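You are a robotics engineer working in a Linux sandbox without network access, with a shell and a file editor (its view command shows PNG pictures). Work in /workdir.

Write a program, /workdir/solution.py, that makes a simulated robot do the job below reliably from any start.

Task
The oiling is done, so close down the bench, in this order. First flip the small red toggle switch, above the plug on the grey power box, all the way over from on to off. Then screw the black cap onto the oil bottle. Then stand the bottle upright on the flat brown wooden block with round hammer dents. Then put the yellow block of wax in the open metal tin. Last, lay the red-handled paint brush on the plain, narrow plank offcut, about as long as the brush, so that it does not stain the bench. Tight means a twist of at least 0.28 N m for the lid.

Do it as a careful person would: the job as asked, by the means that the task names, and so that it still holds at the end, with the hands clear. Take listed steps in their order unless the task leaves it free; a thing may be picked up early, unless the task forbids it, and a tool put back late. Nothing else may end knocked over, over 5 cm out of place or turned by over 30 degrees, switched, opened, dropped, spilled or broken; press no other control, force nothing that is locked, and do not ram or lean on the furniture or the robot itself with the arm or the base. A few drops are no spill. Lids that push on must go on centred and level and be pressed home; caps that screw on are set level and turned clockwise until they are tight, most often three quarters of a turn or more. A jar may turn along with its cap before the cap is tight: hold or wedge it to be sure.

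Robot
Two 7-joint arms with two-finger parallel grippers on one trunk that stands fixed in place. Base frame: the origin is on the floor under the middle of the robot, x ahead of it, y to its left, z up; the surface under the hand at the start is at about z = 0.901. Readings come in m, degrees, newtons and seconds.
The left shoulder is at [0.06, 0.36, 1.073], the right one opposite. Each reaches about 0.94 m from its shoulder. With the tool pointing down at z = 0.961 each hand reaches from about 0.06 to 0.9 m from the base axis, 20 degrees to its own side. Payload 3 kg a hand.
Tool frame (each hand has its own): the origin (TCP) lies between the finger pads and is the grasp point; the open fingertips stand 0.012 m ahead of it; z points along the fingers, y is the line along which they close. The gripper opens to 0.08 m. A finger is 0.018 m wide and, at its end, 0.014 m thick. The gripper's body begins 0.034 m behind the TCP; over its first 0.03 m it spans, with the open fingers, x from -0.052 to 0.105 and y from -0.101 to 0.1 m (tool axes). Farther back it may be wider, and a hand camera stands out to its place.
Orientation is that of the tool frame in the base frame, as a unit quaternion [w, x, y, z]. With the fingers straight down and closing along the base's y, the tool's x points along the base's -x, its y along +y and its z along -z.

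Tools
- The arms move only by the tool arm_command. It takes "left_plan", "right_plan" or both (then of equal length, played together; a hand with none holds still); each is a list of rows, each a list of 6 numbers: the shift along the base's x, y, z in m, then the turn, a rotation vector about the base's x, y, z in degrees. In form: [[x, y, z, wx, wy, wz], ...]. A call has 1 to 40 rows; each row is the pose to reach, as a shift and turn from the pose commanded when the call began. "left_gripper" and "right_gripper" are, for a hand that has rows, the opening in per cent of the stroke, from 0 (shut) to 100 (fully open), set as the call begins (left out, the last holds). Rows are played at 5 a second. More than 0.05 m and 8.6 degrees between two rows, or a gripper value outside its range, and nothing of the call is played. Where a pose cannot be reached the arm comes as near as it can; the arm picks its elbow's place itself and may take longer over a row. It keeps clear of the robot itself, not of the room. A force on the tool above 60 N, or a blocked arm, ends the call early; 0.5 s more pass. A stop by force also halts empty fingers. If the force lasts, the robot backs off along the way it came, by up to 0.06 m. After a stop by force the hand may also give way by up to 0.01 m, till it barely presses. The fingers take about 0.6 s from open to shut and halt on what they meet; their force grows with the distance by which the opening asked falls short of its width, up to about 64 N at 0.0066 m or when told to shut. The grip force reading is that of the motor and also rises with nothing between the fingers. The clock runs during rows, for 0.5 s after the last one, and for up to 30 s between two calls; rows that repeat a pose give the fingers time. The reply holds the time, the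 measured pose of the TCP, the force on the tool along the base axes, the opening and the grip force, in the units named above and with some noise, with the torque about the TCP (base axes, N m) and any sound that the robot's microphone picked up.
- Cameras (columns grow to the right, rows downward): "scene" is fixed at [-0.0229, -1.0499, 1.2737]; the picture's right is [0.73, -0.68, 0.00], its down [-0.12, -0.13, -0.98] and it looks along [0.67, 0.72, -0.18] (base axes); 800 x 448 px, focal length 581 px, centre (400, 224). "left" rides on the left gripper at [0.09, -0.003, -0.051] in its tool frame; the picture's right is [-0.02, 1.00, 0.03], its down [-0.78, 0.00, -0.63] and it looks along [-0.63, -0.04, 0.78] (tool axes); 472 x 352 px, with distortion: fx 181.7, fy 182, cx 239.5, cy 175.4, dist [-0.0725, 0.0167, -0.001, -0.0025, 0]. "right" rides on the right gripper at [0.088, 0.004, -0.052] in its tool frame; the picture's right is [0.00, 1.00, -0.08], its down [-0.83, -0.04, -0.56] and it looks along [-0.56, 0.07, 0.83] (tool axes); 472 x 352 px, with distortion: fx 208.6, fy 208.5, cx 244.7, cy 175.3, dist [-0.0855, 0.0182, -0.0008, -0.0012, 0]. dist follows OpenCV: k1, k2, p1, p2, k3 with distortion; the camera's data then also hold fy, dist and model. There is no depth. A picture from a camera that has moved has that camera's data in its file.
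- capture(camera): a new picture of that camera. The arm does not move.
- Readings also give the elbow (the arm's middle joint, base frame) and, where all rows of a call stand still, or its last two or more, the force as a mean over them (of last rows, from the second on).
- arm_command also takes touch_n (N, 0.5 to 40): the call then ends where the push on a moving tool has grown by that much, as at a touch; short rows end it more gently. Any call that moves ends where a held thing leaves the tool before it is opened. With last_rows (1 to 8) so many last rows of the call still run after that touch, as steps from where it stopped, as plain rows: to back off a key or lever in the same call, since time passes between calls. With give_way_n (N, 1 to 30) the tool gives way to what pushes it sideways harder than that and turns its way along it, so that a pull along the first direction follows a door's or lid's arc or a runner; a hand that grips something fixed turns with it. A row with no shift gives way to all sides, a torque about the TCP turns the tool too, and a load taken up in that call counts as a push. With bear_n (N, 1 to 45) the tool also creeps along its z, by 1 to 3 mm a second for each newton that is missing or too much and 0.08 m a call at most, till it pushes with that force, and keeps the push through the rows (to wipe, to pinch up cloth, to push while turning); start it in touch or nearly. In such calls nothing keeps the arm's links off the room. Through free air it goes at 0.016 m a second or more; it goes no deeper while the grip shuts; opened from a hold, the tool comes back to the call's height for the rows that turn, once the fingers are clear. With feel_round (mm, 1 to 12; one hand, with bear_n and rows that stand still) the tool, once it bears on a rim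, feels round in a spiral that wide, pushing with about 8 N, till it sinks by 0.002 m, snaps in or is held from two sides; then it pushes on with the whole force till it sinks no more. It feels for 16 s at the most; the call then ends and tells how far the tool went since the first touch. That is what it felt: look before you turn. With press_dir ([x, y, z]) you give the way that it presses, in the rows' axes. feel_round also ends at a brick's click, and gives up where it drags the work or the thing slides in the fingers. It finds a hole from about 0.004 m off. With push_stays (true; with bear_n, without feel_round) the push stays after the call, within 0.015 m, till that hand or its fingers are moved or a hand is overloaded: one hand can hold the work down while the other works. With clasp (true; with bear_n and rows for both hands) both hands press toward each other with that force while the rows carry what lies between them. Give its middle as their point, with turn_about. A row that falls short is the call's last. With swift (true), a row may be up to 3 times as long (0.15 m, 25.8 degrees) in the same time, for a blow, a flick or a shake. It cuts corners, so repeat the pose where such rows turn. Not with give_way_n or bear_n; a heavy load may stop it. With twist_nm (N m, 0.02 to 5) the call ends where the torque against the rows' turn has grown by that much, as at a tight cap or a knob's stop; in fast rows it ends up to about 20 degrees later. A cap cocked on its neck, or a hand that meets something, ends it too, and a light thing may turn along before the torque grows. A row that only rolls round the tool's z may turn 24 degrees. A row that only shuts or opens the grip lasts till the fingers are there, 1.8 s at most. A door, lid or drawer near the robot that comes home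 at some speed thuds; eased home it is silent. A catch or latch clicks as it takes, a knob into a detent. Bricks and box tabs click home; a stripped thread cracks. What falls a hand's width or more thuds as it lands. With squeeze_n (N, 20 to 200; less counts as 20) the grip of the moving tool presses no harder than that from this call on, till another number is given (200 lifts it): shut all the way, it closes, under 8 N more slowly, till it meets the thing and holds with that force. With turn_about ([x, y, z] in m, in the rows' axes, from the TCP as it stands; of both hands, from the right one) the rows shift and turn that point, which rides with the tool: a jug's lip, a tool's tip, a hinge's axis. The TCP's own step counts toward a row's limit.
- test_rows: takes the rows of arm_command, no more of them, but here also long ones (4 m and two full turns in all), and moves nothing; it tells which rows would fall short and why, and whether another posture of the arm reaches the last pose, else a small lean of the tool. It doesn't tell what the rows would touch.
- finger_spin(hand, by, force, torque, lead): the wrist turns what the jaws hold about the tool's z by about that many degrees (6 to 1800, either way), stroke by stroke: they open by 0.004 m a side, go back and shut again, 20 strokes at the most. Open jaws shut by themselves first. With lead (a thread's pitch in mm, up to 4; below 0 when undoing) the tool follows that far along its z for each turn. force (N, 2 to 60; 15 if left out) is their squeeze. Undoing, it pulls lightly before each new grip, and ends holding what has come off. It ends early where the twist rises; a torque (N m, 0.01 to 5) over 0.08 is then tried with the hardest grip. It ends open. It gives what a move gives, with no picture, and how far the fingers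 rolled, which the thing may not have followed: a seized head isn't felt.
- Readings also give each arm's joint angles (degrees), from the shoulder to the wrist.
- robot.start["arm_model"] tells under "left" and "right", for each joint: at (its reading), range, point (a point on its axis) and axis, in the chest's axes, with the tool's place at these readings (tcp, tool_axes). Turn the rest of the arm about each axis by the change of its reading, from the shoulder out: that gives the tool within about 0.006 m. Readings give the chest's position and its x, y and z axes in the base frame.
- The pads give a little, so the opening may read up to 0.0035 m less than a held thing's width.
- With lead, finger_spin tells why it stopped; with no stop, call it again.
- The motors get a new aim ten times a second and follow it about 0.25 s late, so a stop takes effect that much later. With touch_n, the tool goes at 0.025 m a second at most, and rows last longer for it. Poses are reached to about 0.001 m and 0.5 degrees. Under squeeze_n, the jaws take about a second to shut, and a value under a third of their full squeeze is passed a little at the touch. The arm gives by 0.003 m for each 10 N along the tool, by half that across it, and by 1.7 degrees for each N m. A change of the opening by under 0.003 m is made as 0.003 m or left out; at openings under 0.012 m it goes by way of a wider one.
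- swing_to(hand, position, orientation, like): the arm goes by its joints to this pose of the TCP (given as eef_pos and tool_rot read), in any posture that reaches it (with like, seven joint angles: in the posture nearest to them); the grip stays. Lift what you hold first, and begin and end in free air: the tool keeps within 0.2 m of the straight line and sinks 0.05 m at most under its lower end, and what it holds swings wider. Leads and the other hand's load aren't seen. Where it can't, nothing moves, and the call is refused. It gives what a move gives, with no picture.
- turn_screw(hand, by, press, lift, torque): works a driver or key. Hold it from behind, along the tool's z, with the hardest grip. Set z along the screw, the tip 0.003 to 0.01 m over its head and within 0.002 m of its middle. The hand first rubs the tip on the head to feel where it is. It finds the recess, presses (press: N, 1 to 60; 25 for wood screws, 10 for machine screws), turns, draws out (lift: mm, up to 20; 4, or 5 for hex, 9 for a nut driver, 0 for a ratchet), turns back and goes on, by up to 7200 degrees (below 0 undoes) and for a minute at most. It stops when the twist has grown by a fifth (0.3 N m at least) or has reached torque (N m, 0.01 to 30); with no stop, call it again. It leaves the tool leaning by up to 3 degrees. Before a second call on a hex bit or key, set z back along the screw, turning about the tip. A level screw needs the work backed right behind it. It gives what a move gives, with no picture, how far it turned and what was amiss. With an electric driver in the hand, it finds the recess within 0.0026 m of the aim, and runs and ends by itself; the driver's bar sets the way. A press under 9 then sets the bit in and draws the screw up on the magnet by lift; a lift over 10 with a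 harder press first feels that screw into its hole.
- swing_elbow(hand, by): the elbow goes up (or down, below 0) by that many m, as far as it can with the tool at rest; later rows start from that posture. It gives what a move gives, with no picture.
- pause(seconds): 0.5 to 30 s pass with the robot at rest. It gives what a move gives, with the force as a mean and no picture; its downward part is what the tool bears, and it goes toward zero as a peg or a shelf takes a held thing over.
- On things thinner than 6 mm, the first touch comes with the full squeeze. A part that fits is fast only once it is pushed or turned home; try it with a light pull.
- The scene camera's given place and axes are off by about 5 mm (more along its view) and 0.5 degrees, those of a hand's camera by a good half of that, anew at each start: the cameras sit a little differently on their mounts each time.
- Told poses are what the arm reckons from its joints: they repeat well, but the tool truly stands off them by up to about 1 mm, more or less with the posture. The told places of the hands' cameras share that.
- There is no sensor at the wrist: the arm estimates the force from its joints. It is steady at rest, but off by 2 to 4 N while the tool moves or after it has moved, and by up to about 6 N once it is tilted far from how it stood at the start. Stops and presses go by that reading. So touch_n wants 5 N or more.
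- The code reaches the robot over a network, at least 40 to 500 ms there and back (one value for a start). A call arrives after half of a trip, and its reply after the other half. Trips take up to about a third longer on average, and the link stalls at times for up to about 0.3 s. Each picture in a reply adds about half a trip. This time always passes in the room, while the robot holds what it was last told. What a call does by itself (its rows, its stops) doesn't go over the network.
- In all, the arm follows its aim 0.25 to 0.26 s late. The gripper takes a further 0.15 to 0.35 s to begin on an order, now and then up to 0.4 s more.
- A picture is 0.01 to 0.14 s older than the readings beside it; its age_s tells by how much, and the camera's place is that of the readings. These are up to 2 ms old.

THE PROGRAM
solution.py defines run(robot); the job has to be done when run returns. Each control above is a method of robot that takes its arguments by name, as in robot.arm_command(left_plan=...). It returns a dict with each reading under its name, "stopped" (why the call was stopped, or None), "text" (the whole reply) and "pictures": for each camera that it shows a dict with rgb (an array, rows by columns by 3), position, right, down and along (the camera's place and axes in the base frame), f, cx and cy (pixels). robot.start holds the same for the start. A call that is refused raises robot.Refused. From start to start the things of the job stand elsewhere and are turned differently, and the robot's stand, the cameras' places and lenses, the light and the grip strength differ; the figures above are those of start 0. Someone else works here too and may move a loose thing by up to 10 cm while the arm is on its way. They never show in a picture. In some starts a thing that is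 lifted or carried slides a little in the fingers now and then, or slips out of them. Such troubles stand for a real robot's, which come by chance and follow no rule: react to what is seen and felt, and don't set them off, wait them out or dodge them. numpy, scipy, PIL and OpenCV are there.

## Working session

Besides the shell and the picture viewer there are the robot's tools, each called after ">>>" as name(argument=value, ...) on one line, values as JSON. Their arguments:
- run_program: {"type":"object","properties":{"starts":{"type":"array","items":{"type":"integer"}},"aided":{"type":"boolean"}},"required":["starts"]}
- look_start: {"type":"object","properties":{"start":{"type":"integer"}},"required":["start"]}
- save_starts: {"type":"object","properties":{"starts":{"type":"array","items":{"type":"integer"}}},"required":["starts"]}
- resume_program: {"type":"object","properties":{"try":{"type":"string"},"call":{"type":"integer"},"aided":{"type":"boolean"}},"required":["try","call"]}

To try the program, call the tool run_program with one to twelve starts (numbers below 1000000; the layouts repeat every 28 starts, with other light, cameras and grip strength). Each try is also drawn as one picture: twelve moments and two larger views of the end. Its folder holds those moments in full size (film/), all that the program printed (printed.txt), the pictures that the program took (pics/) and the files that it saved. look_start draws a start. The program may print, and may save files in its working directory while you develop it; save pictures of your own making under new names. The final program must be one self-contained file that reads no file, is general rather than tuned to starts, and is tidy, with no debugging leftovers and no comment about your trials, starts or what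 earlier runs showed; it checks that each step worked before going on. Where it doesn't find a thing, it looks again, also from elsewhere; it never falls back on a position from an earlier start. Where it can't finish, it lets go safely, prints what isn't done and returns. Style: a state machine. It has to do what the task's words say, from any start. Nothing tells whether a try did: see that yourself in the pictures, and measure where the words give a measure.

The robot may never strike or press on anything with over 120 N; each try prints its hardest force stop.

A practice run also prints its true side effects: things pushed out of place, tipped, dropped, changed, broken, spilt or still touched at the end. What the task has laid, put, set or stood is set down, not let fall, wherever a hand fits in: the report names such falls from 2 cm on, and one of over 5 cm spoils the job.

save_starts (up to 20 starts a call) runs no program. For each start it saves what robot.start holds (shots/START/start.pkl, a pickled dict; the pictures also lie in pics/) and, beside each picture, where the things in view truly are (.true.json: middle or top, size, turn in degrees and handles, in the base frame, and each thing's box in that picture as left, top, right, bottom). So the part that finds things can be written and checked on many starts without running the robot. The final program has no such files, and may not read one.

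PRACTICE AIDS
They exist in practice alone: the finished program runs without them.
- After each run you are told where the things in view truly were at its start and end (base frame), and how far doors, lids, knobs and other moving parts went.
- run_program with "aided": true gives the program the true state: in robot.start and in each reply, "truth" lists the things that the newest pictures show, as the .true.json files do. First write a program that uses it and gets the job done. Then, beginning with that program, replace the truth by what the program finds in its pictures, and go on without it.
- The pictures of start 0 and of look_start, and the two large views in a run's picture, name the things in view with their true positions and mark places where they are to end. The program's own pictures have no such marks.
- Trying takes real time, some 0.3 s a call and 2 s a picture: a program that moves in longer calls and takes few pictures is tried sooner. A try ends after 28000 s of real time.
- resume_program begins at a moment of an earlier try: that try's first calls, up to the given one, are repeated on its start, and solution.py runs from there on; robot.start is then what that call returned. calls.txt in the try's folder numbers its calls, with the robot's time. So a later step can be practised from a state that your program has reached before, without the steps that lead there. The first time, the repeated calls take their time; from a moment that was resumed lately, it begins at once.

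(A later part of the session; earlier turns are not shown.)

```bash
cd /workdir && sed -n 520,1020p solution.py
```

```text
def cap_shape(foot):
    top = foot + CAP_HEIGHT
    outline = [circle(CAP_RADIUS - 0.0005, top), circle(CAP_RADIUS, foot, on_wall=True),
               flanks(CAP_RADIUS, foot, top, 3)]
    patches = [("grey", ring(0.008, top)), ("dark", ring(0.013, foot + 0.004))]
    if not foot:
        patches.append(("not dark", ring(0.036, CAP_HEIGHT / 2)))
    return Shape(np.vstack(outline), patches, top, [(0, 0, top, (CAP_RADIUS,))])


def bottle_shape(capped):
    body = [flanks(BOTTLE_RADIUS - 0.0005, 0.01, 0.105, 6), circle(0.031, 0.105, count=16),
            circle(0.0315, 0.033, on_wall=True, count=16)]
    solids = [(0, 0, 0.12, (0.037,)), (0, 0, 0.14, (0.03,)), (0, 0, CAPPED_HEIGHT, (0.018,))]
    if capped:
        cap = cap_shape(CAPPED_HEIGHT - CAP_HEIGHT)
        return Shape(np.vstack([cap.outline, *body]), cap.patches, cap.level, solids)
    collar = circle(0.014, 0.153, kind=DARK_LINE, count=40)
    return Shape(np.vstack([collar, *body]), [("wood", lattice([0], [0], [0.03, 0.06]))], 0.153, solids)


def tin_shape():
    outline = [circle(TIN_RADIUS, TIN_HEIGHT, count=48), circle(TIN_BORE, TIN_HEIGHT, count=24),
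               circle(TIN_RADIUS, 0, on_wall=True), flanks(TIN_RADIUS - 0.0005, 0, TIN_HEIGHT, 5)]
    return Shape(np.vstack(outline), [("grey", ring(0.028, TIN_HEIGHT))],
                 TIN_HEIGHT, [(0, 0, TIN_HEIGHT, (TIN_RADIUS, TIN_BORE - 0.0035))])


def brush_shape():
    z = BRUSH_SIZE[2] / 2 + 0.001
    side = [(-0.112, 0.005), (-0.102, 0.0135), (-0.081, 0.015), (-0.038, 0.0095),
            (-0.021, 0.013), (0.014, 0.025), (0.106, 0.025)]
    corners = [(x, y, z) for x, y in side] + [(x, -y, z) for x, y in side[::-1]]
    outline = [polyline(corners + corners[:1])]
    outline += [segment((x, -0.022, 0.016), (x, 0.022, 0.016)) for x in (0.014, 0.054)]
    handle = lattice((-0.09, -0.07, -0.05, -0.03, -0.01, 0.005), (-0.005, 0.005), [z])
    head = lattice((0.03, 0.07, 0.095), (-0.012, 0.012), [z])
    return Shape(np.vstack(outline), [("red", handle), ("grey", head)], z,
                 [(-0.06, 0, 0.017, (0.05, 0.015)), (0.05, 0, 0.017, (0.06, 0.026))], 360)


def charger_shape():
    rails = polyline([(-0.055, -0.030, 0.054), (0.067, -0.030, 0.054),
                      (0.067, 0.058, 0.054), (-0.055, 0.058, 0.054)])
    top = lattice((-0.04, 0), (-0.055, 0, 0.03), [0.054])
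    return Shape(box_outline(np.array([0.146, 0.146, 0.042])),
                 [("green", rails[:, :3]), ("not green", top), ("grey", top)], 0.054,
                 [(-0.003, 0, 0.054, (0.079, 0.076))], 360)


def beam_shape():
    """The end of the timber that lies along the bench, with its mortise; x runs along it."""
    top = 0.12
    end = [(0.3, -0.07, top), (0, -0.07, top), (0, 0.07, top), (0.3, 0.07, top)]
    mortise = [(0.044, -0.019, top), (0.044, 0.019, top), (0.136, 0.019, top), (0.136, -0.019, top)]
    return Shape(np.vstack([polyline(end), polyline(mortise + mortise[:1])]),
                 [("dark", lattice((0.06, 0.09, 0.12), [0], [top])),
                  ("not dark", lattice((0.02, 0.09, 0.16), (-0.045, 0.045), [top]))], top,
                 [(0.4, 0, top, (0.4, 0.07)), (0.26, 0, 0.195, (0.07, 0.03)),
                  (0.45, 0.13, 0.072, (0.3, 0.07))], 360)


def lever_axis(angle, shares):
    return LEVER_HEIGHT * UP - np.outer(shares, LEVER_LENGTH * rot([0, angle, 0])[:, 0])


def power_box_shape(angle):
    """The box on its post, x pointing into its face, with the lever `angle` above level."""
    front = [-1.0, 0, 0]
    face = [(0, -0.052, 0.09), (0, -0.052, 0.248), (0, 0.052, 0.248), (0, 0.052, 0.09)]
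    socket = [(-0.009, -0.042, 0.09), (-0.009, -0.042, 0.155),
              (-0.009, 0.042, 0.155), (-0.009, 0.042, 0.09)]
    lever = box_outline(np.array([LEVER_LENGTH, 0.011, 0.008]))
    lever[:, :3] -= [LEVER_LENGTH / 2, 0, 0.004]
    lever[:, :12] = (lever[:, :12].reshape(-1, 3) @ rot([0, angle, 0]).T).reshape(-1, 12)
    lever[:, 2] += LEVER_HEIGHT
    red = lever_axis(angle, (0.4, 0.6, 0.8))
    beside = lattice([0], (-0.035, 0.035), (0.18, 0.2, 0.225))
    return Shape(np.vstack([polyline(face, front), polyline(socket, front), lever]),
                 [("red", red), ("not red", beside), ("grey", beside)], red[1, 2],
                 [(0.025, 0, 0.25, (0.025, 0.054)), (0.07, 0, 0.272, (0.025, 0.072)),
                  (0.022, -0.075, 0.23, (0.012, 0.025)), (-0.02, 0, 0.14, (0.02, 0.022)),
                  (-0.005, 0, 0.158, (0.006, 0.044))], 360, upright=True)


SHAPES = {"power box": power_box_shape(LEVER_THROW), "beam": beam_shape(),
          "bottle": bottle_shape(capped=False), "charger": charger_shape(), "tin": tin_shape(),
          "block": box_shape(BLOCK_SIZE, "wood", scales=(0.94, 1.0, 1.06), least=0.3),
          "offcut": box_shape(OFFCUT_SIZE, "wood", scales=(0.94, 1.0, 1.06), least=0.3),
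          "wax": box_shape(WAX_SIZE, "yellow", tumbled=(box_shape(WAX_SIZE[[0, 2, 1]], "yellow"),)),
          "cap": cap_shape(0), "brush": brush_shape()}
SWITCHED_OFF = power_box_shape(-LEVER_THROW)
CAPPED_BOTTLE = bottle_shape(capped=True)
PROPPED_BRUSH = brush_shape()


# ---------------------------------------------------------------------------- finding things


@dataclass(eq=False)
class Thing:
    """A shape at a place."""
    shape: Shape
    position: np.ndarray
    axes: np.ndarray
    scale: float = 1.0
    score: float = 0.0

    @property
    def yaw(self):
        return heading(self.axes[:, 0])

    def point(self, local):
        return self.position + self.scale * np.asarray(local) @ self.axes.T

    @property
    def outline(self):
        return self.point(self.shape.outline[:, :3])

    def solids(self):
        yaw = self.yaw if self.shape.period else None
        return [Solid(self.point([x, y, top]), self.scale * np.array(half), yaw, self.scale * top)
                for x, y, top, half in self.shape.solids]

    def twins(self):
        """The thing at each of the turns at which it is the same."""
        return [replace(self, axes=self.axes @ rot(angle * UP))
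                for angle in np.arange(0, 360, self.shape.period or 15)]


def in_sight(points, eye, screens):
    """Which of the points no solid hides from the eye."""
    rays = points[:, None] + np.linspace(0.015, 0.24, 16)[:, None] * unit(eye - points)[:, None]
    middle, spread = rays.mean(axis=0), norm(np.ptp(points, axis=0))
    free = np.ones(len(points), bool)
    for solid in screens:
        if solid.distance(middle).min() < spread:
            free &= solid.distance(rays).min(axis=1) > 0
    return free


class Evidence:
    """Rates places close to a guess by how well the shape's edges and colours fit the views."""

    def __init__(self, guess, views, screens=()):
        self.shape, self.parts, self.screens = guess.shape, [], screens
        outline, glimpses = guess.shape.outline, 0.0
        points, kind = guess.outline, outline[:, 12]
        for view in views:
            eye = unit(view.position - points) @ guess.axes
            first, second = ((eye * outline[:, i:i + 3]).sum(axis=1) for i in (6, 9))
            shown = np.where(kind == SILHOUETTE, first * second < 0, np.maximum(first, second) > 0.12)
            pixels = view.project(points)
            run = view.project(guess.point(outline[:, :3] + 1e-3 * outline[:, 3:6])) - pixels
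            seen = shown & view.shows(points)
            seen &= in_sight(points, view.position, screens if seen.any() else ())
            if seen.sum() < max(0.3 * shown.sum(), 6):
                continue
            doubled = -(unit(run[seen]) @ [1, 1j]) ** 2
            wanted = np.column_stack([doubled.real, doubled.imag])
            dark = (kind[seen] == DARK_LINE)[:, None]
            weight = view.focal / norm(view.position - points).mean() / shown.sum()
            self.parts.append((view, outline[seen, :3], np.hstack([wanted * ~dark, wanted * dark]), weight))
            glimpses += seen.sum() / shown.sum()
        self.support = glimpses / (glimpses + 0.1 * len(views))

    def rate(self, things):
        positions = np.array([thing.position for thing in things])[:, None]
        frames = np.array([thing.scale * thing.axes.T for thing in things])
        edges, total = np.zeros(len(things)), 1e-9
        for view, points, wanted, weight in self.parts:
            field = view.sample(view.field, view.project(positions + points @ frames))
            edges += weight * (field * wanted).sum(axis=(1, 2))
            total += weight * len(points)
        return edges / total

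    def colours(self, thing):
        """The geometric mean, over the shape's patches, of the share that has the right colour."""
        shares = []
        for colour, points in self.shape.patches:
            right = total = 1e-9
            for view, *_ in self.parts:
                pixels = view.project(thing.point(points))
                clear = view.sample(view.clear, pixels)
                clear *= in_sight(thing.point(points), view.position, self.screens)
                found = view.sample(view.colours[colour.split()[-1]], pixels)
                right += (clear * (1 - found if colour.startswith("not") else found)).sum()
                total += clear.sum()
            shares.append(right / total)
        return float(np.prod(shares) ** (1 / len(shares)))


def refine(guess, views, screens=(), step=0.003, shifts=(0, 1), turns=None):
    """Climb to the best fit, shifting along and turning about the thing's own given axes."""
    shape, axes = guess.shape, np.eye(3)
    size = norm(np.ptp(shape.outline[:, :2], axis=0)) / 2
    if turns is None:
        turns = (2,) if shape.period else ()
    evidence, best, edges = Evidence(guess, views, screens), guess, 0.0
    for _ in range(22):
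        options = [best]
        for amount in (-step, -step / 3, step / 3, step):
            options += [replace(best, position=best.position + amount * best.axes[:, i]) for i in shifts]
            options += [replace(best, axes=best.axes @ rot(np.degrees(amount / size) * axes[i]))
                        for i in turns]
            if len(shape.scales) > 1:
                options.append(replace(best, scale=np.clip(best.scale + amount / size, 0.89, 1.11)))
        rates = evidence.rate(options)
        best, edges = options[rates.argmax()], rates.max()
        if rates.argmax() == 0:
            step /= 3
            if step < 2e-4:
                break
    return replace(best, score=edges * evidence.colours(best) * evidence.support)


def candidates(shape, views, grid, foot, count):
    """Rough places where the views, laid on the plane of the shape's level, agree with it."""
    z, margin = foot + shape.level, int(0.32 / grid.cell)
    patches = [patch for patch in shape.patches if patch[0].endswith(shape.patches[0][0])]
    layers, cover = np.zeros(grid.size + (4 + len(patches),), np.float32), 0.15 * len(views)
    for view in views:
        clear = view.clear_from_above(grid, z)[..., None]
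        maps = [view.from_above(view.colours[colour.split()[-1]], grid, z) for colour, _ in patches]
        layers += clear * np.dstack([edge_field(view.from_above(view.tone, grid, z)), *maps])
        cover = cover + clear
    layers = [np.pad(cv2.GaussianBlur(layer, (0, 0), 0.6), margin) for layer in cv2.split(layers / cover)]
    outline = shape.outline[(np.abs(shape.outline[:, 2] - shape.level) < 1e-4)
                            & (np.abs(shape.outline[:, 5]) < 0.1)]
    variants = list(itertools.product(np.arange(0, shape.period or 1, 4.0), shape.scales))
    best, which = np.full(grid.size, -9, np.float32), np.zeros(grid.size, int)
    for index, (yaw, scale) in enumerate(variants):
        turn = rot(yaw * UP)[:2].T
        doubled = -(outline[:, 3:6] @ turn @ [1, 1j]) ** 2 / max(len(outline), 1)
        terms = [(2 * int(row[12]) + i, row[:3], weight) for row, both in zip(outline, doubled)
                 for i, weight in enumerate((both.real, both.imag))]
        terms += [(4 + i, point, (-0.25 if colour.startswith("not") else 0.25) / len(points))
                  for i, (colour, points) in enumerate(patches) for point in points]
        total = np.zeros(grid.size, np.float32)
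        for layer, point, weight in terms:
            x, y = margin + np.rint(scale * point @ turn / grid.cell).astype(int)
            cv2.scaleAdd(layers[layer][y:y + len(total), x:x + len(total)], weight, total, total)
        which[total > best] = index
        best = np.maximum(best, total)
    found = []
    for _ in range(count):
        _, _, _, (x, y) = cv2.minMaxLoc(best)
        yaw, scale = variants[which[y, x]]
        found.append(Thing(shape, grid.point([x, y], foot), rot(yaw * UP), scale))
        cv2.circle(best, (x, y), int(0.012 / grid.cell), -9, -1)
    return found


def upright_candidates(shape, views, grid, foot, count):
    """Rough places from small spots of the shape's colour, each turned to where it fits best."""
    colour, local = shape.patches[0][0], shape.patches[0][1].mean(axis=0)
    spots, found = [], []
    for view in views:
        tint = view.colours[colour] * view.clear
        plain = cv2.blur(np.maximum(view.colours["grey"], view.colours["dark"]), (21, 21))
        _, _, sizes, pixels = cv2.connectedComponentsWithStats((tint > 0.4).astype(np.uint8))
        merits = view.sample((tint - cv2.blur(tint, (21, 21))) * plain, pixels)
        spots += [(merit, spot) for merit, spot, area in
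                  zip(merits, view.on_plane(pixels, foot + shape.level), sizes[:, cv2.CC_STAT_AREA])
                  if 3 < area < 600 and norm(spot[:2] - grid.centre[:2]) < grid.reach]
    for _, spot in sorted(spots, key=lambda entry: -entry[0])[:3 * count]:
        turns = [rot((heading(spot) + angle) * UP) for angle in range(-60, 61, 4)]
        options = [Thing(shape, spot - axes @ local, axes) for axes in turns]
        found.append(options[Evidence(options[len(options) // 2], views).rate(options).argmax()])
    return found


def search(shape, views, centre, reach, screens=()):
    """The best fits of a shape that stands on the level plane around a centre."""
    grid = Grid(centre, reach, 0.003 if reach > 0.25 else 0.002)
    guesses = (upright_candidates if shape.upright else candidates)(shape, views, grid, centre[2], 6)
    return [refine(guess, views, screens) for guess in guesses]


def search_by_handle(views, centre, reach):
    """The brush at any slant, from the points in space that look red in most views.

    Its score lets it win over a doubtful fit of the outline, but not over a good one."""
    grid, layers = Grid(centre, reach, 0.005), []
    tints = [np.dstack([view.colours["red"] * view.clear, view.clear]) for view in views]
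    for z in centre[2] + np.arange(-0.03, 0.13, grid.cell):
        red, clear = sum(view.from_above(tint, grid, z) for view, tint in zip(views, tints)).T
        layers.append(grid.point(np.argwhere(red > 0.6 * clear + 1), z))
    cloud = np.vstack(layers)
    if len(cloud):
        cloud = cloud[norm(cloud - np.median(cloud, axis=0)) < 0.09]
    if len(cloud) < 100:
        return []
    middle = cloud.mean(axis=0)
    offsets = cloud - middle
    along = np.linalg.svd(offsets, full_matrices=False)[2][0]
    widening = along * np.copysign(1, (offsets @ along) @ norm(np.cross(offsets, along)) ** 2)
    across = unit(np.cross(UP, widening))
    axes = np.column_stack([widening, across, np.cross(widening, across)])
    return [Thing(PROPPED_BRUSH, middle - axes @ HANDLE_MIDDLE, axes, score=0.28)]


# ------------------------------------------------------------------------------------ motion

TOUCH = 7.0
ARM_MARGIN = 0.008


@dataclass(eq=False)
class Grasp:
    """The tool's pose in a thing's own frame, and the thing's width between the pads."""
    position: np.ndarray
    axes: np.ndarray
    width: float
    cost: float = 0.0

    def tool_pose(self, thing):
        return thing.point(self.position), thing.axes @ self.axes

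    def between(self, thing, pose):
        """The grasp with which a tool at this pose holds the thing."""
        return replace(self, position=(pose[0] - thing.position) @ thing.axes, axes=thing.axes.T @ pose[1])


@dataclass(eq=False)
class Load:
    """A thing in a hand, and where it was taken from."""
    name: str
    origin: Thing
    grasp: Grasp


@dataclass(eq=False)
class Reach:
    """A pose to work at; `lead` points from there to where the straight approach begins."""
    position: np.ndarray
    axes: np.ndarray
    lead: np.ndarray
    cost: float = 0.0
    hand: "Hand" = None
    posture: np.ndarray = None
    opening: float = None

    @property
    def hover(self):
        return self.position + self.lead, self.axes


def cheapest_first(options):
    return sorted(options, key=lambda option: option.cost)


class Hand:
    """One arm with its gripper and camera: plain moves, and planned ways round obstacles."""

    def __init__(self, robot, readings, side):
        self.robot, self.readings, self.side = robot, readings, side
        self.model = ArmModel(robot.start, side)
        self.other = None
        self.load = None
        self.caution = {}       # after a knock, ways are followed by touch
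        self.mount = np.zeros(6)

    @property
    def pose(self):
        return tool_pose(self.readings, self.side)

    @property
    def joints(self):
        return np.array(self.readings[self.side + "_joint angles"])

    @property
    def opening(self):
        return self.readings[self.side + "_opening"]

    @property
    def twist(self):
        return self.readings[self.side + "_moment"][2]

    @property
    def held(self):
        """The load where it is now."""
        position, axes = self.pose
        axes = axes @ self.load.grasp.axes.T
        return replace(self.load.origin, position=position - axes @ self.load.grasp.position, axes=axes)

    def call(self, control, **arguments):
        reply = getattr(self.robot, control)(**arguments)
        self.readings.update(reply)
        return reply

    def rows(self, poses):
        position, axes = self.pose
        return [np.r_[p - position, rotvec(r @ axes.T)].tolist() for p, r in poses]

    def command(self, rows, opening=None, **options):
        if opening is not None:
            options[self.side + "_gripper"] = float(np.clip(100 * opening / FULL_OPENING, 0, 100))
        return self.call("arm_command", **{self.side + "_plan": rows}, **options)

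    def play(self, poses, opening=None, **options):
        """Go through the poses, in calls that each turn less than half a turn."""
        while True:
            rows = list(itertools.takewhile(lambda row: norm(row[3:]) < 170, self.rows(poses[:40])))
            reply = self.command(rows, opening, **options)
            poses = poses[len(rows):]
            if reply["stopped"] or not poses:
                return reply

    def move(self, position, axes=None, step=0.03, opening=None, **options):
        end = position, self.pose[1] if axes is None else axes
        return self.play(line(self.pose, end, step), opening, **options)

    def shift(self, offset, **options):
        return self.move(self.pose[0] + offset, **options)

    def grip(self, opening, **options):
        return self.command([[0.0] * 6], opening, **options)

    def feel(self, position, beyond=0.0):
        """Move gently to a position and `beyond` it; returns whether a touch ended the move."""
        start, axes = self.pose
        way = unit(position - start)
        near = position - way * min(0.008, norm(position - start)), axes
        poses = line(self.pose, near, 0.01) + line(near, (position + way * beyond, axes), 0.002)
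        touched = bool(self.play(poses, touch_n=TOUCH)["stopped"])
        self.check_load()
        return touched

    def spheres(self, opening):
        """The gripper and its load as spheres in the tool frame."""
        spheres = [self.model.body, self.model.finger_spheres(opening)]
        if self.load:
            grasp = self.load.grasp
            points = self.load.origin.shape.outline[::5, :3]
            points = (np.vstack([points, points * [1, 1, 0]]) - grasp.position) @ grasp.axes
            spheres.append(np.column_stack([points, np.full(len(points), 0.003)]))
        return np.vstack(spheres)

    def hull(self):
        spheres = np.vstack([self.model.body, self.model.finger_spheres(self.opening)])
        centres, radii = self.model.hull(self.joints, spheres)
        return centres[0], radii

    def clearance(self, joints, solids, opening):
        return least_gaps(*self.model.hull(joints, self.spheres(opening)), solids)

    def arm_clearance(self, joints, solids):
        return least_gaps(*self.model.hull(joints, np.zeros((0, 4))), solids)

    def roomy(self, reaches, solids, clutter, opening):
        """The reaches with room for the gripper all along their approach, dearer where it is tight.

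        The fingers may enter the clutter."""
        fingers, body = self.model.finger_spheres(opening), self.model.body
        kept, gaps = np.arange(len(reaches)), np.ones((2, len(reaches)))
        positions, axes, leads = (np.array([getattr(reach, key) for reach in reaches])
                                  for key in ("position", "axes", "lead"))
        near = [solid for solid in solids if solid.distance(positions).min() < 0.25]
        for share in (0, 0.2, 0.5, 1):
            origins = (positions + share * leads)[kept, None]
            for row, spheres, obstacles in zip(gaps, (fingers, body), (near, near + clutter)):
                centres = origins + spheres[:, :3] @ axes[kept].mT
                row[kept] = np.minimum(row[kept], least_gaps(centres, spheres[:, 3], obstacles))
            kept = np.flatnonzero((gaps[0] > 0.0005) & (gaps[1] > 0.003))
        costs = 2 * ramp(gaps[0], 0.006, 0) ** 2 + 4 * ramp(gaps[1], 0.015, 0) ** 2
        return [replace(reaches[i], cost=reaches[i].cost + costs[i]) for i in kept]

    def shortlist(self, reaches):
        """The cheapest reaches within the arm's span that differ clearly in the tool's turn."""
        options, chosen, now = [], [], self.pose[1]
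        for reach in reaches:
            stretch = self.model.wrist_reach(*reach.hover) - EASY_WRIST_REACH
            if stretch < 0.02:
                effort = ramp(stretch, -0.02, 0.02) + 0.03 * np.sqrt(norm(rotvec(reach.axes @ now.T)))
                options.append(replace(reach, cost=reach.cost + effort))
        for option in cheapest_first(options):
            if len(chosen) < 24 and all(np.linalg.norm(option.axes - other.axes) > 0.3 for other in chosen):
                chosen.append(option)
        return chosen

    def feasible(self, reaches, solids, clutter, opening):
        """The best of the reaches that this hand can make, fully costed."""
        model, reaches = self.model, self.shortlist(self.roomy(reaches, solids, clutter, opening))
        index, postures = model.postures([reach.hover for reach in reaches])
        if not len(index):
            return []
        positions, axes, costs = (np.array([getattr(reaches[i], key) for i in index])
                                  for key in ("position", "axes", "cost"))
        working, miss = model.inverse(positions, axes, postures, 20)
        arm_gaps = self.arm_clearance(working, solids + clutter)
        costs = (costs + np.maximum(model.strain(postures), model.strain(working))
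                 + 4 * ramp(arm_gaps, 0.05, 0) ** 2)
        best = {index[k]: replace(reaches[index[k]], cost=costs[k], hand=self, posture=postures[k],
                                  opening=opening)
                for k in np.argsort(-costs) if miss[k] < 5e-4 and arm_gaps[k] > ARM_MARGIN}
        return cheapest_first(best.values())

    def gap_to_other(self, joints):
```

```bash
cd /workdir && sed -n 1020,1500p solution.py
```

```text
    def gap_to_other(self, joints):
        centres, radii = self.model.hull(joints, self.model.body[self.model.body[:, 3] > 0.004])
        others, other_radii = self.other.hull()
        squares = (centres ** 2).sum(-1)[..., None] + (others ** 2).sum(-1) - 2 * centres @ others.T
        return (np.sqrt(np.abs(squares)) - radii[:, None] - other_radii).min(axis=(1, 2))

    def is_free(self, joints, solids, opening, margin=0.02):
        """Whether a way keeps the margin from each obstacle, or near its ends what they have."""
        centres, radii = self.model.hull(joints, self.spheres(opening))
        gaps = np.array([self.gap_to_other(joints) - 0.01]
                        + [least_gaps(centres, radii, [solid]) for solid in solids])
        travelled = np.r_[0, np.cumsum(norm(np.diff(self.model.forward(joints)[0], axis=0)))]
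        allowed = np.minimum(gaps[:, :1] + 0.2 * np.maximum(travelled - 0.08, 0),
                             gaps[:, -1:] + 0.2 * np.maximum(travelled[-1] - travelled - 0.08, 0))
        return bool(np.all(gaps >= np.minimum(margin, allowed - 0.001 - 0.3 * np.maximum(allowed, 0))))

    def way_by_rows(self, reach, solids, heights):
        """The lowest free way up, across and down from whose end the reach can be made."""
        start, goal, opening, model = self.pose, reach.hover, reach.opening, self.model
        approach = line(goal, (reach.position, reach.axes))
        for long_way, height in itertools.product((False, True), heights):
            over = [model.drawn_in(at_height(p, height), r) if height > p[2] + 0.005 else (p, r)
                    for p, r in (start, goal)]
            across = line(*over, long_way=long_way)
            if max(model.wrist_reach(*pose) for pose in over) < EASY_WRIST_REACH + 0.002:
                across = [model.drawn_in(*pose) for pose in across]
            corners = [start, over[0], *across, goal]
            poses = [pose for a, b in zip(corners, corners[1:])
                     if norm(a[0] - b[0]) + np.abs(a[1] - b[1]).max() > 1e-5
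                     for pose in line(a, b, 0.045, 8.3)] or [goal]
            joints = model.follow(self.joints, poses + approach)
            if (joints is not None and self.arm_clearance(joints[-1], solids)[0] > ARM_MARGIN
                    and self.is_free(np.vstack([self.joints, joints[:len(poses)]]), solids, opening)):
                return [("rows", poses)]
        return None

    def way_by_swing(self, reach, solids, heights):
        """Up, by the joints into the posture that the reach needs, and down."""
        start, goal, opening, model = self.pose, reach.hover, reach.opening, self.model
        for height in heights:
            over = [model.drawn_in(at_height(p, max(height, p[2])), r) for p, r in (start, goal)]
            rise = model.follow(self.joints, line(start, over[0]))
            fall = model.follow(reach.posture, line(goal, over[1]))
            if rise is None or fall is None:
                continue
            swing = np.linspace(rise[-1], fall[-1], 30)
            joints = np.vstack([self.joints, rise, swing, fall[::-1], reach.posture])
            if self.clearance(swing, solids, opening).min() > 0.05 and self.is_free(joints, solids, opening):
                return [("rows", line(start, over[0])), ("swing", (*over[1], fall[-1])),
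                        ("rows", line(over[1], goal))]
        return None

    def go(self, way, opening=None):
        """Follow a way and end it with the elbow up; returns whether the hand got there."""
        for kind, leg in way:
            if kind == "rows":
                self.check(self.play(leg, opening, **self.caution))
            elif not self.swing(*leg):
                return False
        if abs(self.joints[1]) > 5 and abs(self.joints[2]) > 30:
            with suppress(self.robot.Refused):
                self.call("swing_elbow", hand=self.side, by=0.3)
        (position, axes), (goal, goal_axes) = self.pose, way[-1][1][-1]
        return norm(goal - position) < 0.006 and norm(rotvec(goal_axes @ axes.T)) < 3

    def swing(self, position, axes, posture):
        """Go by the joints; returns whether the robot agreed to."""
        orientation = Rotation.from_matrix(axes).as_quat(scalar_first=True)
        try:
            self.check(self.call("swing_to", hand=self.side, position=position.tolist(),
                                 orientation=orientation.tolist(), like=posture.tolist()))
        except self.robot.Refused:
            return False
        return True

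    def check_load(self):
        if "left the tool" in (self.readings.get("stopped") or ""):
            self.call("pause", seconds=1)
        if self.load and self.opening < self.load.grasp.width / 3:
            name, self.load = self.load.name, None
            raise Setback(f"the {name} slipped out of the fingers")

    def check(self, reply):
        """Make sure that a move ran to its end and that the load is still there."""
        self.check_load()
        if reply["stopped"]:
            self.caution = {"touch_n": 3 * TOUCH}
            raise Setback(f"the {self.side} arm was stopped: {reply['stopped']}")

    def rise(self, height):
        """Go straight up, then inwards as far as the arm's reach demands."""
        position, axes = self.pose
        self.check(self.move(*self.model.drawn_in(position + height * UP, axes)))

    def room_to_turn(self, clockwise):
        """How far the wrist can still turn the downward tool, as seen from above."""
        rising = (self.model.forward(self.joints)[3][0, 6, 2] < 0) == clockwise
        return self.model.high[6] - self.joints[6] if rising else self.joints[6] - self.model.low[6]

    def turn(self, angle, step=20.0, opening=None, **options):
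        """Turn about the vertical, clockwise as seen from above."""
        angles = np.linspace(0, -angle, int(np.ceil(max(abs(angle) / step, 1))) + 1)[1:]
        return self.command([[0, 0, 0, 0, 0, float(a)] for a in angles], opening, **options)


# --------------------------------------------------------------------------------- the bench

CLUTTER_HEIGHT = 0.027      # pegs, chips and tools that lie about and are not looked for
MIDWAY = np.array([0.42, 0.0, 0.0])     # where both hands work at ease
LANDMARKS = ("power box", "beam", "bottle", "charger", "tin")
SUPPORTS = ("block", "offcut", "charger")

# Viewpoints of both hands: x, sideways shift, z, yaw, tilt.
SURVEYS = (((0.38, 0, 1.28, 0, -12), (0.50, 0.09, 1.25, -55, 0), (0.52, 0, 1.27, 0, -15),
            (0.50, -0.09, 1.25, 55, 0), (0.61, 0, 1.25, 0, 15)),
           ((0.48, -0.2, 1.26, -35, 15), (0.36, -0.22, 1.25, -20, -15), (0.45, 0, 1.27, 0, 25),
            (0.38, 0.2, 1.25, 20, -15), (0.50, 0.18, 1.26, 25, 15)))


class Bench:
    """What is known of the bench: its height and where the things are."""

    def __init__(self, robot, hands):
        self.robot, self.hands = robot, hands
        self.middle = np.clip(np.mean([hand.pose[0][1] for hand in hands]), -0.25, 0.25)
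        self.height = None
        self.first_views = []
        self.things = {}
        self.handled = set()

    def solids(self, *without):
        without += tuple(hand.load.name for hand in self.hands if hand.load)
        return [solid for name, thing in self.things.items() if name not in without
                for solid in thing.solids()]

    @property
    def clutter(self):
        return [Solid((self.height + CLUTTER_HEIGHT) * UP, (3.0,))]

    def bare_places(self, thing):
        """Where a thing would have room around it, between two others and so surely on the bench."""
        solids, pairs = self.solids(), itertools.combinations(self.things.values(), 2)
        for (a, b), share, yaw in itertools.product(pairs, (0.3, 0.5, 0.7), range(0, 360, 20)):
            spot = at_height(a.position + share * (b.position - a.position), self.height)
            place = replace(thing, position=spot, axes=rot(yaw * UP))
            if all(solid.distance(place.outline).min() > 0.015 for solid in solids):
                yield place

    def snap(self, hand):
        picture = self.robot.capture(camera=hand.side)["pictures"][hand.side]
        spheres, radii = map(np.concatenate, zip(*(each.hull() for each in self.hands)))
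        return View(picture, hand.mount, spheres, radii)

    def sweep(self, viewpoints):
        """Lead both cameras over the bench, side by side."""
        views = []
        for x, shift, z, yaw, tilt in viewpoints:
            plans = {}
            for hand in self.hands:
                position = np.array([x, self.middle + shift - 0.2 * hand.model.mirror, z])
                goal = hand.model.drawn_in(position, tool_axes(yaw, tilt))
                plans[hand.side + "_plan"] = hand.rows(line(hand.pose, goal))
            count = max(map(len, plans.values())) + 1
            self.hands[0].call("arm_command", **{key: rows + rows[-1:] * (count - len(rows))
                                                 for key, rows in plans.items()})
            views += [self.snap(hand) for hand in self.hands]
        return views

    def survey(self, shapes):
        """Find the given things anywhere on the bench, from further viewpoints if need be."""
        centre = np.array([0.65, self.middle, 0])
        views, missing = [self.snap(hand) for hand in self.hands], dict(shapes)
        for name in missing:
            self.things.pop(name, None)
        for viewpoints in SURVEYS:
            views += self.sweep(viewpoints)
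            if self.height is None:
                mounts = [hand.mount for hand in self.hands]
                self.height = calibrate(views, mounts, Grid(centre, 0.55, 0.002))
                self.first_views = list(views)
            for name, shape in list(missing.items()):
                areas = [(at_height(centre, self.height), 0.62)]
                if name in self.handled:
                    areas += [(self.things[support].solids()[0].top, 0.12)
                              for support in SUPPORTS if support in self.things]
                fits = [fit for form, area in itertools.product((shape, *shape.tumbled), areas)
                        for fit in search(form, views, *area, self.screens(name))]
                if name == "brush" and name in self.handled:
                    fits += search_by_handle(views, *areas[0])
                if self.accept(name, fits, views):
                    del missing[name]
            if not missing:
                return
        raise Setback("not found: " + ", ".join(missing))

    def screens(self, name):
        """The tall solids, which may hide the named thing."""
        return self.solids(name, *(other for other in self.things if other not in LANDMARKS))

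    def locate(self, name, views):
        """Update a thing from close views; that it has been moved is believed of three or more."""
        known, screens = self.things[name], self.screens(name)
        fits = [refine(known, views + (self.first_views if name == "power box" else []), screens)]
        fits += [fit for fit in search(known.shape, views, known.position, 0.13, screens)
                 if fit.score > fits[0].score + 0.05]
        best = max(fits, key=lambda fit: fit.score)
        if np.any([view.shows(best.outline) for view in views], axis=0).mean() < 0.55:
            fits = []
        if len(views) < 3 and norm(best.position - known.position) > 0.012:
            fits = []
        return self.accept(name, fits, views)

    def accept(self, name, fits, views):
        """Take the best of the fits as the thing's place, if it is good enough."""
        fits = [fit for fit in fits if fit.score > fit.shape.least]
        if name == "wax" and self.wax_in_tin(views):
            fits = [Thing(SHAPES[name], self.things["tin"].point(TIN_FLOOR * UP), np.eye(3))]
        if fits:
            best = self.things[name] = max(fits, key=lambda fit: fit.score)
            if len(best.shape.scales) > 1:
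                best.shape = replace(best.shape, scales=(best.scale,))
        return bool(fits)

    def wax_in_tin(self, views):
        """In there it shows no outline, only its colour through the tin's mouth."""
        if "tin" not in self.things or "wax" not in self.handled:
            return False
        mouth = self.things["tin"].point(np.vstack([ring(r, TIN_HEIGHT) for r in (0.012, 0.022, 0.03)]))
        return any(np.mean(view.sample(view.colours["yellow"] * view.clear, view.project(mouth))
                           * in_sight(mouth, view.position, self.screens("tin"))) > 0.12 for view in views)


# ------------------------------------------------------------------- grasps and resting places

CAP_SEAT = 0.1585           # height of the cap's lower rim when it sits loose on the neck
LAST_GAP = 0.004            # places are planned this high; the rest of the way is felt
PRESS_DEPTH = 0.008         # aiming this much too low presses with about 15 N


def pinch(point, axes, width, cost):
    """The grasp that has the ends of the pads on a point."""
    return Grasp(np.array(point) - 0.008 * axes[:, 2], axes, width, cost)


def cap_grasps(cap):
    return [pinch([0, 0, 0.007], tool_axes(0), 2 * CAP_RADIUS, 0)]


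def slanting_grasps(thing):
    """Any way to get a small thing out of a tight spot."""
    (_, _, top, half), = thing.shape.solids
    return [pinch([0, 0, top - depth], tool_axes(yaw, tilt, roll), 2 * radius,
                  abs(tilt) / 40 + abs(roll) / 10 - 200 * (depth - 0.008))
            for (yaw, radius), depth, tilt, roll in itertools.product(
                zip((0, 90), half[::-1]), (0.008, 0.004), (0, 8, 15, -25, -40, -55), (0, 10, -10))]


def bottle_grasps(bottle, tilts=(0, 20, 40, 60)):
    return [Grasp((CAPPED_HEIGHT - 0.004) * UP, tool_axes(0, tilt), 2 * CAP_RADIUS, tilt / 40)
            for tilt in tilts]


def wax_grasps(wax):
    """Near the end that will be uppermost in the tin, with the hand leaning that way."""
    (_, _, top, half), = wax.shape.solids
    return [pinch([half[0] - 0.014, 0, top - depth], tool_axes(yaw, tilt), 2 * half[1],
                  cost + abs(tilt) / 100)
            for (depth, cost), (yaw, tilt) in itertools.product(
                ((0.01, 0), (0.004, 1)), ((0, 0), (0, -12), (0, -25), (0, -40), (180, 0), (180, 12)))]


def brush_grasps(brush):
    """By the handle, as near the head as there is room for."""
    return [Grasp(np.array([x, 0, 0.0145 + 0.0003 * abs(roll) + 0.0001 * abs(tilt)]),
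                  tool_axes(yaw, tilt, roll), width, cost + yaw / 120 + abs(tilt) / 40 + abs(roll) / 10)
            for (x, width, cost), yaw, (tilt, roll) in itertools.product(
                ((-0.038, 0.022, 0), (-0.078, 0.03, 1)), (0, 180),
                ((0, 0), (0, 10), (0, -10), (-25, 0), (15, 0)))]


@dataclass
class Place:
    """A thing where it is to be let go; `lead` points to where it is let down from."""
    thing: Thing
    lead: np.ndarray
    cost: float = 0.0


def on_the_neck(cap, bottle):
    seated = replace(cap, position=bottle.point(CAP_SEAT * UP), axes=np.eye(3))
    return [Place(twin, 0.04 * UP) for twin in seated.twins()]


def on_the_block(bottle, block):
    standing = replace(bottle, position=block.point(BLOCK_SIZE * UP) + LAST_GAP * UP, axes=np.eye(3))
    return [Place(twin, 0.03 * UP) for twin in standing.twins()]


def in_the_tin(wax, tin):
    """It is too tight a fit to go in level: one end first, to the wall, as low as the fingers get."""
    (_, _, top, _), = wax.shape.solids
    places = []
    for pitch, roll, yaw, gap in itertools.product((55, 65), (0, 12, -12), range(0, 360, 10),
                                                   np.arange(0.004, 0.04, 0.006)):
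        axes = rot(yaw * UP) @ rot([0, -pitch, 0]) @ rot([roll, 0, 0])
        foot = tin.point((TIN_FLOOR + gap) * UP) - at_height(axes[:, 2] * top / 2, 0) - 0.004 * towards(yaw)
        foot[2] -= (wax.shape.outline[:, :3] @ axes[2]).min()
        places.append(Place(replace(wax, position=foot, axes=axes), 0.07 * UP + 0.012 * towards(yaw),
                            110 * gap + (pitch - 55 + abs(roll)) / 15))
    return places


def on_the_offcut(thing, offcut, along=0.0):
    turns = (0, 180) if thing.shape is SHAPES["brush"] else range(0, 360, 15)
    return [Place(replace(thing, position=offcut.point([along, 0, OFFCUT_SIZE[2]]) + gaps * LAST_GAP * UP,
                          axes=offcut.axes @ rot(turn * UP)), 0.06 * UP, 2 * (gaps - 1))
            for turn in turns for gaps in (1, 3)]


@dataclass
class Errand:
    """A thing to be taken to another, and how it may be held and set down."""
    thing: str
    goal: str
    grasps: callable
    places: callable
    squeeze: float
    deeper: float = 0.0     # how far under the planned grasp the fingers feel for the bench
    slack: float = 0.012    # how much the fingers open to let go
    beyond: float = 0.016   # how far under the planned place it is felt for
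    early: float = 0.008    # how far over it a touch still counts as arriving


CAP = Errand("cap", "bottle", cap_grasps, on_the_neck, 40)
BOTTLE = Errand("bottle", "block", bottle_grasps, on_the_block, 200)
WAX = Errand("wax", "tin", wax_grasps, in_the_tin, 30, slack=0.003, beyond=0.0, early=0.02)
BRUSH = Errand("brush", "offcut", brush_grasps, on_the_offcut, 50, deeper=0.009)


# ---------------------------------------------------------------------------------- handling

PICK_HOVER = 0.07
DETOUR_COST = 1.2
DRAG = 0.03
# Further looks at a thing: aside, back and up.
SIDESTEPS = ((0, 0, 0), (0.09, 0, 0.03), (-0.09, 0, 0.03), (0, 0.08, 0.05), (0, 0, 0.13), (0.12, 0.04, 0.13))


class Handling:
    """Going places, looking at things, picking them up and setting them down."""

    def __init__(self, bench):
        self.bench, self.hands = bench, bench.hands
        self.fumbled = None

    @property
    def carrier(self):
        return next((hand for hand in self.hands if hand.load), None)

    def try_travel(self, reaches, make_room=True):
        """Go to where the approach begins, for the best of the reaches that has a free way."""
        heights = self.bench.height + np.array([0, 0.11, 0.17, 0.235, 0.30, 0.37])
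        for planner in (Hand.way_by_rows, Hand.way_by_swing, Hand.way_by_rows):
            for reach in reaches[:8]:
                hand = reach.hand
                if make_room and not hand.other.load:
                    self.park(hand.other)
                way = planner(hand, reach, self.bench.solids() + self.bench.clutter, heights)
                if way and hand.go(way, None if hand.load else reach.opening):
                    return reach
                if way and planner is Hand.way_by_rows:
                    break
        return None

    def travel(self, reaches):
        """The same, but an empty hand with no way from where it is sets out afresh."""
        reach = self.try_travel(reaches)
        if not reach and reaches and not reaches[0].hand.load and self.park(reaches[0].hand):
            reach = self.try_travel(reaches)
        if not reach:
            raise Setback("there is no free way to the work")
        return reach

    def park(self, hand):
        """Go aside, where the shoulder can untwist on the spot; returns whether the hand is there."""
        spot = hand.model.shoulder + 0.535 * towards(-55 * hand.model.mirror) + 0.265 * UP
        if norm(hand.pose[0] - spot) > 0.02:
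            reaches = hand.feasible([Reach(spot, FINGERS_DOWN, np.zeros(3))], [], [], FULL_OPENING)
            if not self.try_travel(reaches, make_room=False):
                return False
            turn, _, twist, *rest = hand.joints
            if abs(twist) > 60:
                hand.swing(spot, FINGERS_DOWN, np.array([wrap(turn + twist), 0, 0, *rest]))
        return True

    def inspect(self, hand, name):
        """Find a thing under the hand; if it is hidden or seems moved, from other sides too."""
        (position, axes), bench, views = hand.pose, self.bench, []
        outward = axes[:, 1] * np.copysign(1, axes[:, 1] @ bench.things["power box"].axes @ [1, 1, 0])
        ways = np.array([outward, np.cross(UP, axes[:, 1]), UP])
        for sidestep in SIDESTEPS:
            if any(sidestep):
                spot = Reach(*hand.model.drawn_in(position + sidestep @ ways, axes), np.zeros(3))
                if not self.try_travel(hand.feasible([spot], bench.solids(), bench.clutter, hand.opening)):
                    continue
            views.append(bench.snap(hand))
            if hand.load:
                self.follow_slide(hand, views[-1])
                views[-1].hide(hand.held)
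            if bench.locate(name, views):
                return
        raise Setback(f"the {name} is not where it was")

    @staticmethod
    def follow_slide(hand, view):
        """Update the grasp from how the load sits between the fingers."""
        if hand.load.origin.shape.period:
            seen = refine(hand.held, [view], shifts=(0, 2), turns=(1,))
            if seen.score > seen.shape.least:
                hand.load.grasp = hand.load.grasp.between(seen, hand.pose)

    def home_in(self, name, plan):
        """Travel and look in turn until the thing is seen where it was expected."""
        reach = self.travel(plan())
        for _ in range(4):
            expected = self.bench.things[name].position
            self.inspect(reach.hand, name)
            reach = self.travel(plan())
            if norm(self.bench.things[name].position - expected) < 0.008:
                return reach
        raise Setback(f"the {name} does not stay put")

    def picks(self, hand, name, grasp):
        reaches = [Reach(*grasp.tool_pose(twin), PICK_HOVER * UP) for twin in self.bench.things[name].twins()]
        options = []
        for slack, cost in ((0.022, 0), (0.014, 0.5), (0.009, 2)):
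            found = hand.feasible(reaches, self.bench.solids(name), self.bench.clutter,
                                  min(grasp.width + slack, FULL_OPENING))
            options += [replace(reach, cost=reach.cost + cost) for reach in found]
        return cheapest_first(options)

    def drops(self, hand, errand, grasp):
        places = errand.places(self.bench.things[errand.thing], self.bench.things[errand.goal])
        reaches = [Reach(*grasp.tool_pose(place.thing), place.lead, place.cost) for place in places]
        return hand.feasible(reaches, self.bench.solids(errand.thing), self.bench.clutter,
                             grasp.width + errand.slack)

    def choose_grasp(self, errand):
        """The cost, the hand and the grasp that suit both ends of an errand best."""
        best = np.inf, None, None
        grasps = cheapest_first(errand.grasps(self.bench.things[errand.thing]))
        for grasp, hand in itertools.product(grasps, self.hands):
            picks = self.picks(hand, errand.thing, grasp) if grasp.cost < best[0] else []
            if picks and grasp.cost + picks[0].cost < best[0]:
                for drop in self.drops(hand, errand, grasp)[:1]:
                    if grasp.cost + picks[0].cost + drop.cost < best[0]:
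                        best = grasp.cost + picks[0].cost + drop.cost, hand, grasp
        return best

    def pick_up(self, errand):
        """Take the errand's thing in a hand, first getting it into the open if need be."""
        name = errand.thing
        if self.bench.things[name].shape is PROPPED_BRUSH:
            self.lay_brush_flat()
        _, hand, grasp = self.choose_grasp(errand)
        tightness = self.picks(hand, name, grasp)[0].cost if hand else np.inf
        if tightness > DETOUR_COST and name in ("cap", "wax") and name != self.fumbled:
            detour = self.detour(errand)
            cost, first_hand, first_grasp = self.choose_grasp(detour)
            if cost + DETOUR_COST < tightness:
                self.seize(first_hand, detour, first_grasp)
                self.set_down(detour)
                _, hand, grasp = self.choose_grasp(errand)
        if name != "bottle" and (name == self.fumbled or not hand):
            self.drag_free(name)
            _, hand, grasp = self.choose_grasp(errand)
        if not hand:
            raise Setback(f"no hand can take the {name} to the {errand.goal}")
        self.seize(hand, errand, grasp)

    def lay_brush_flat(self):
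```

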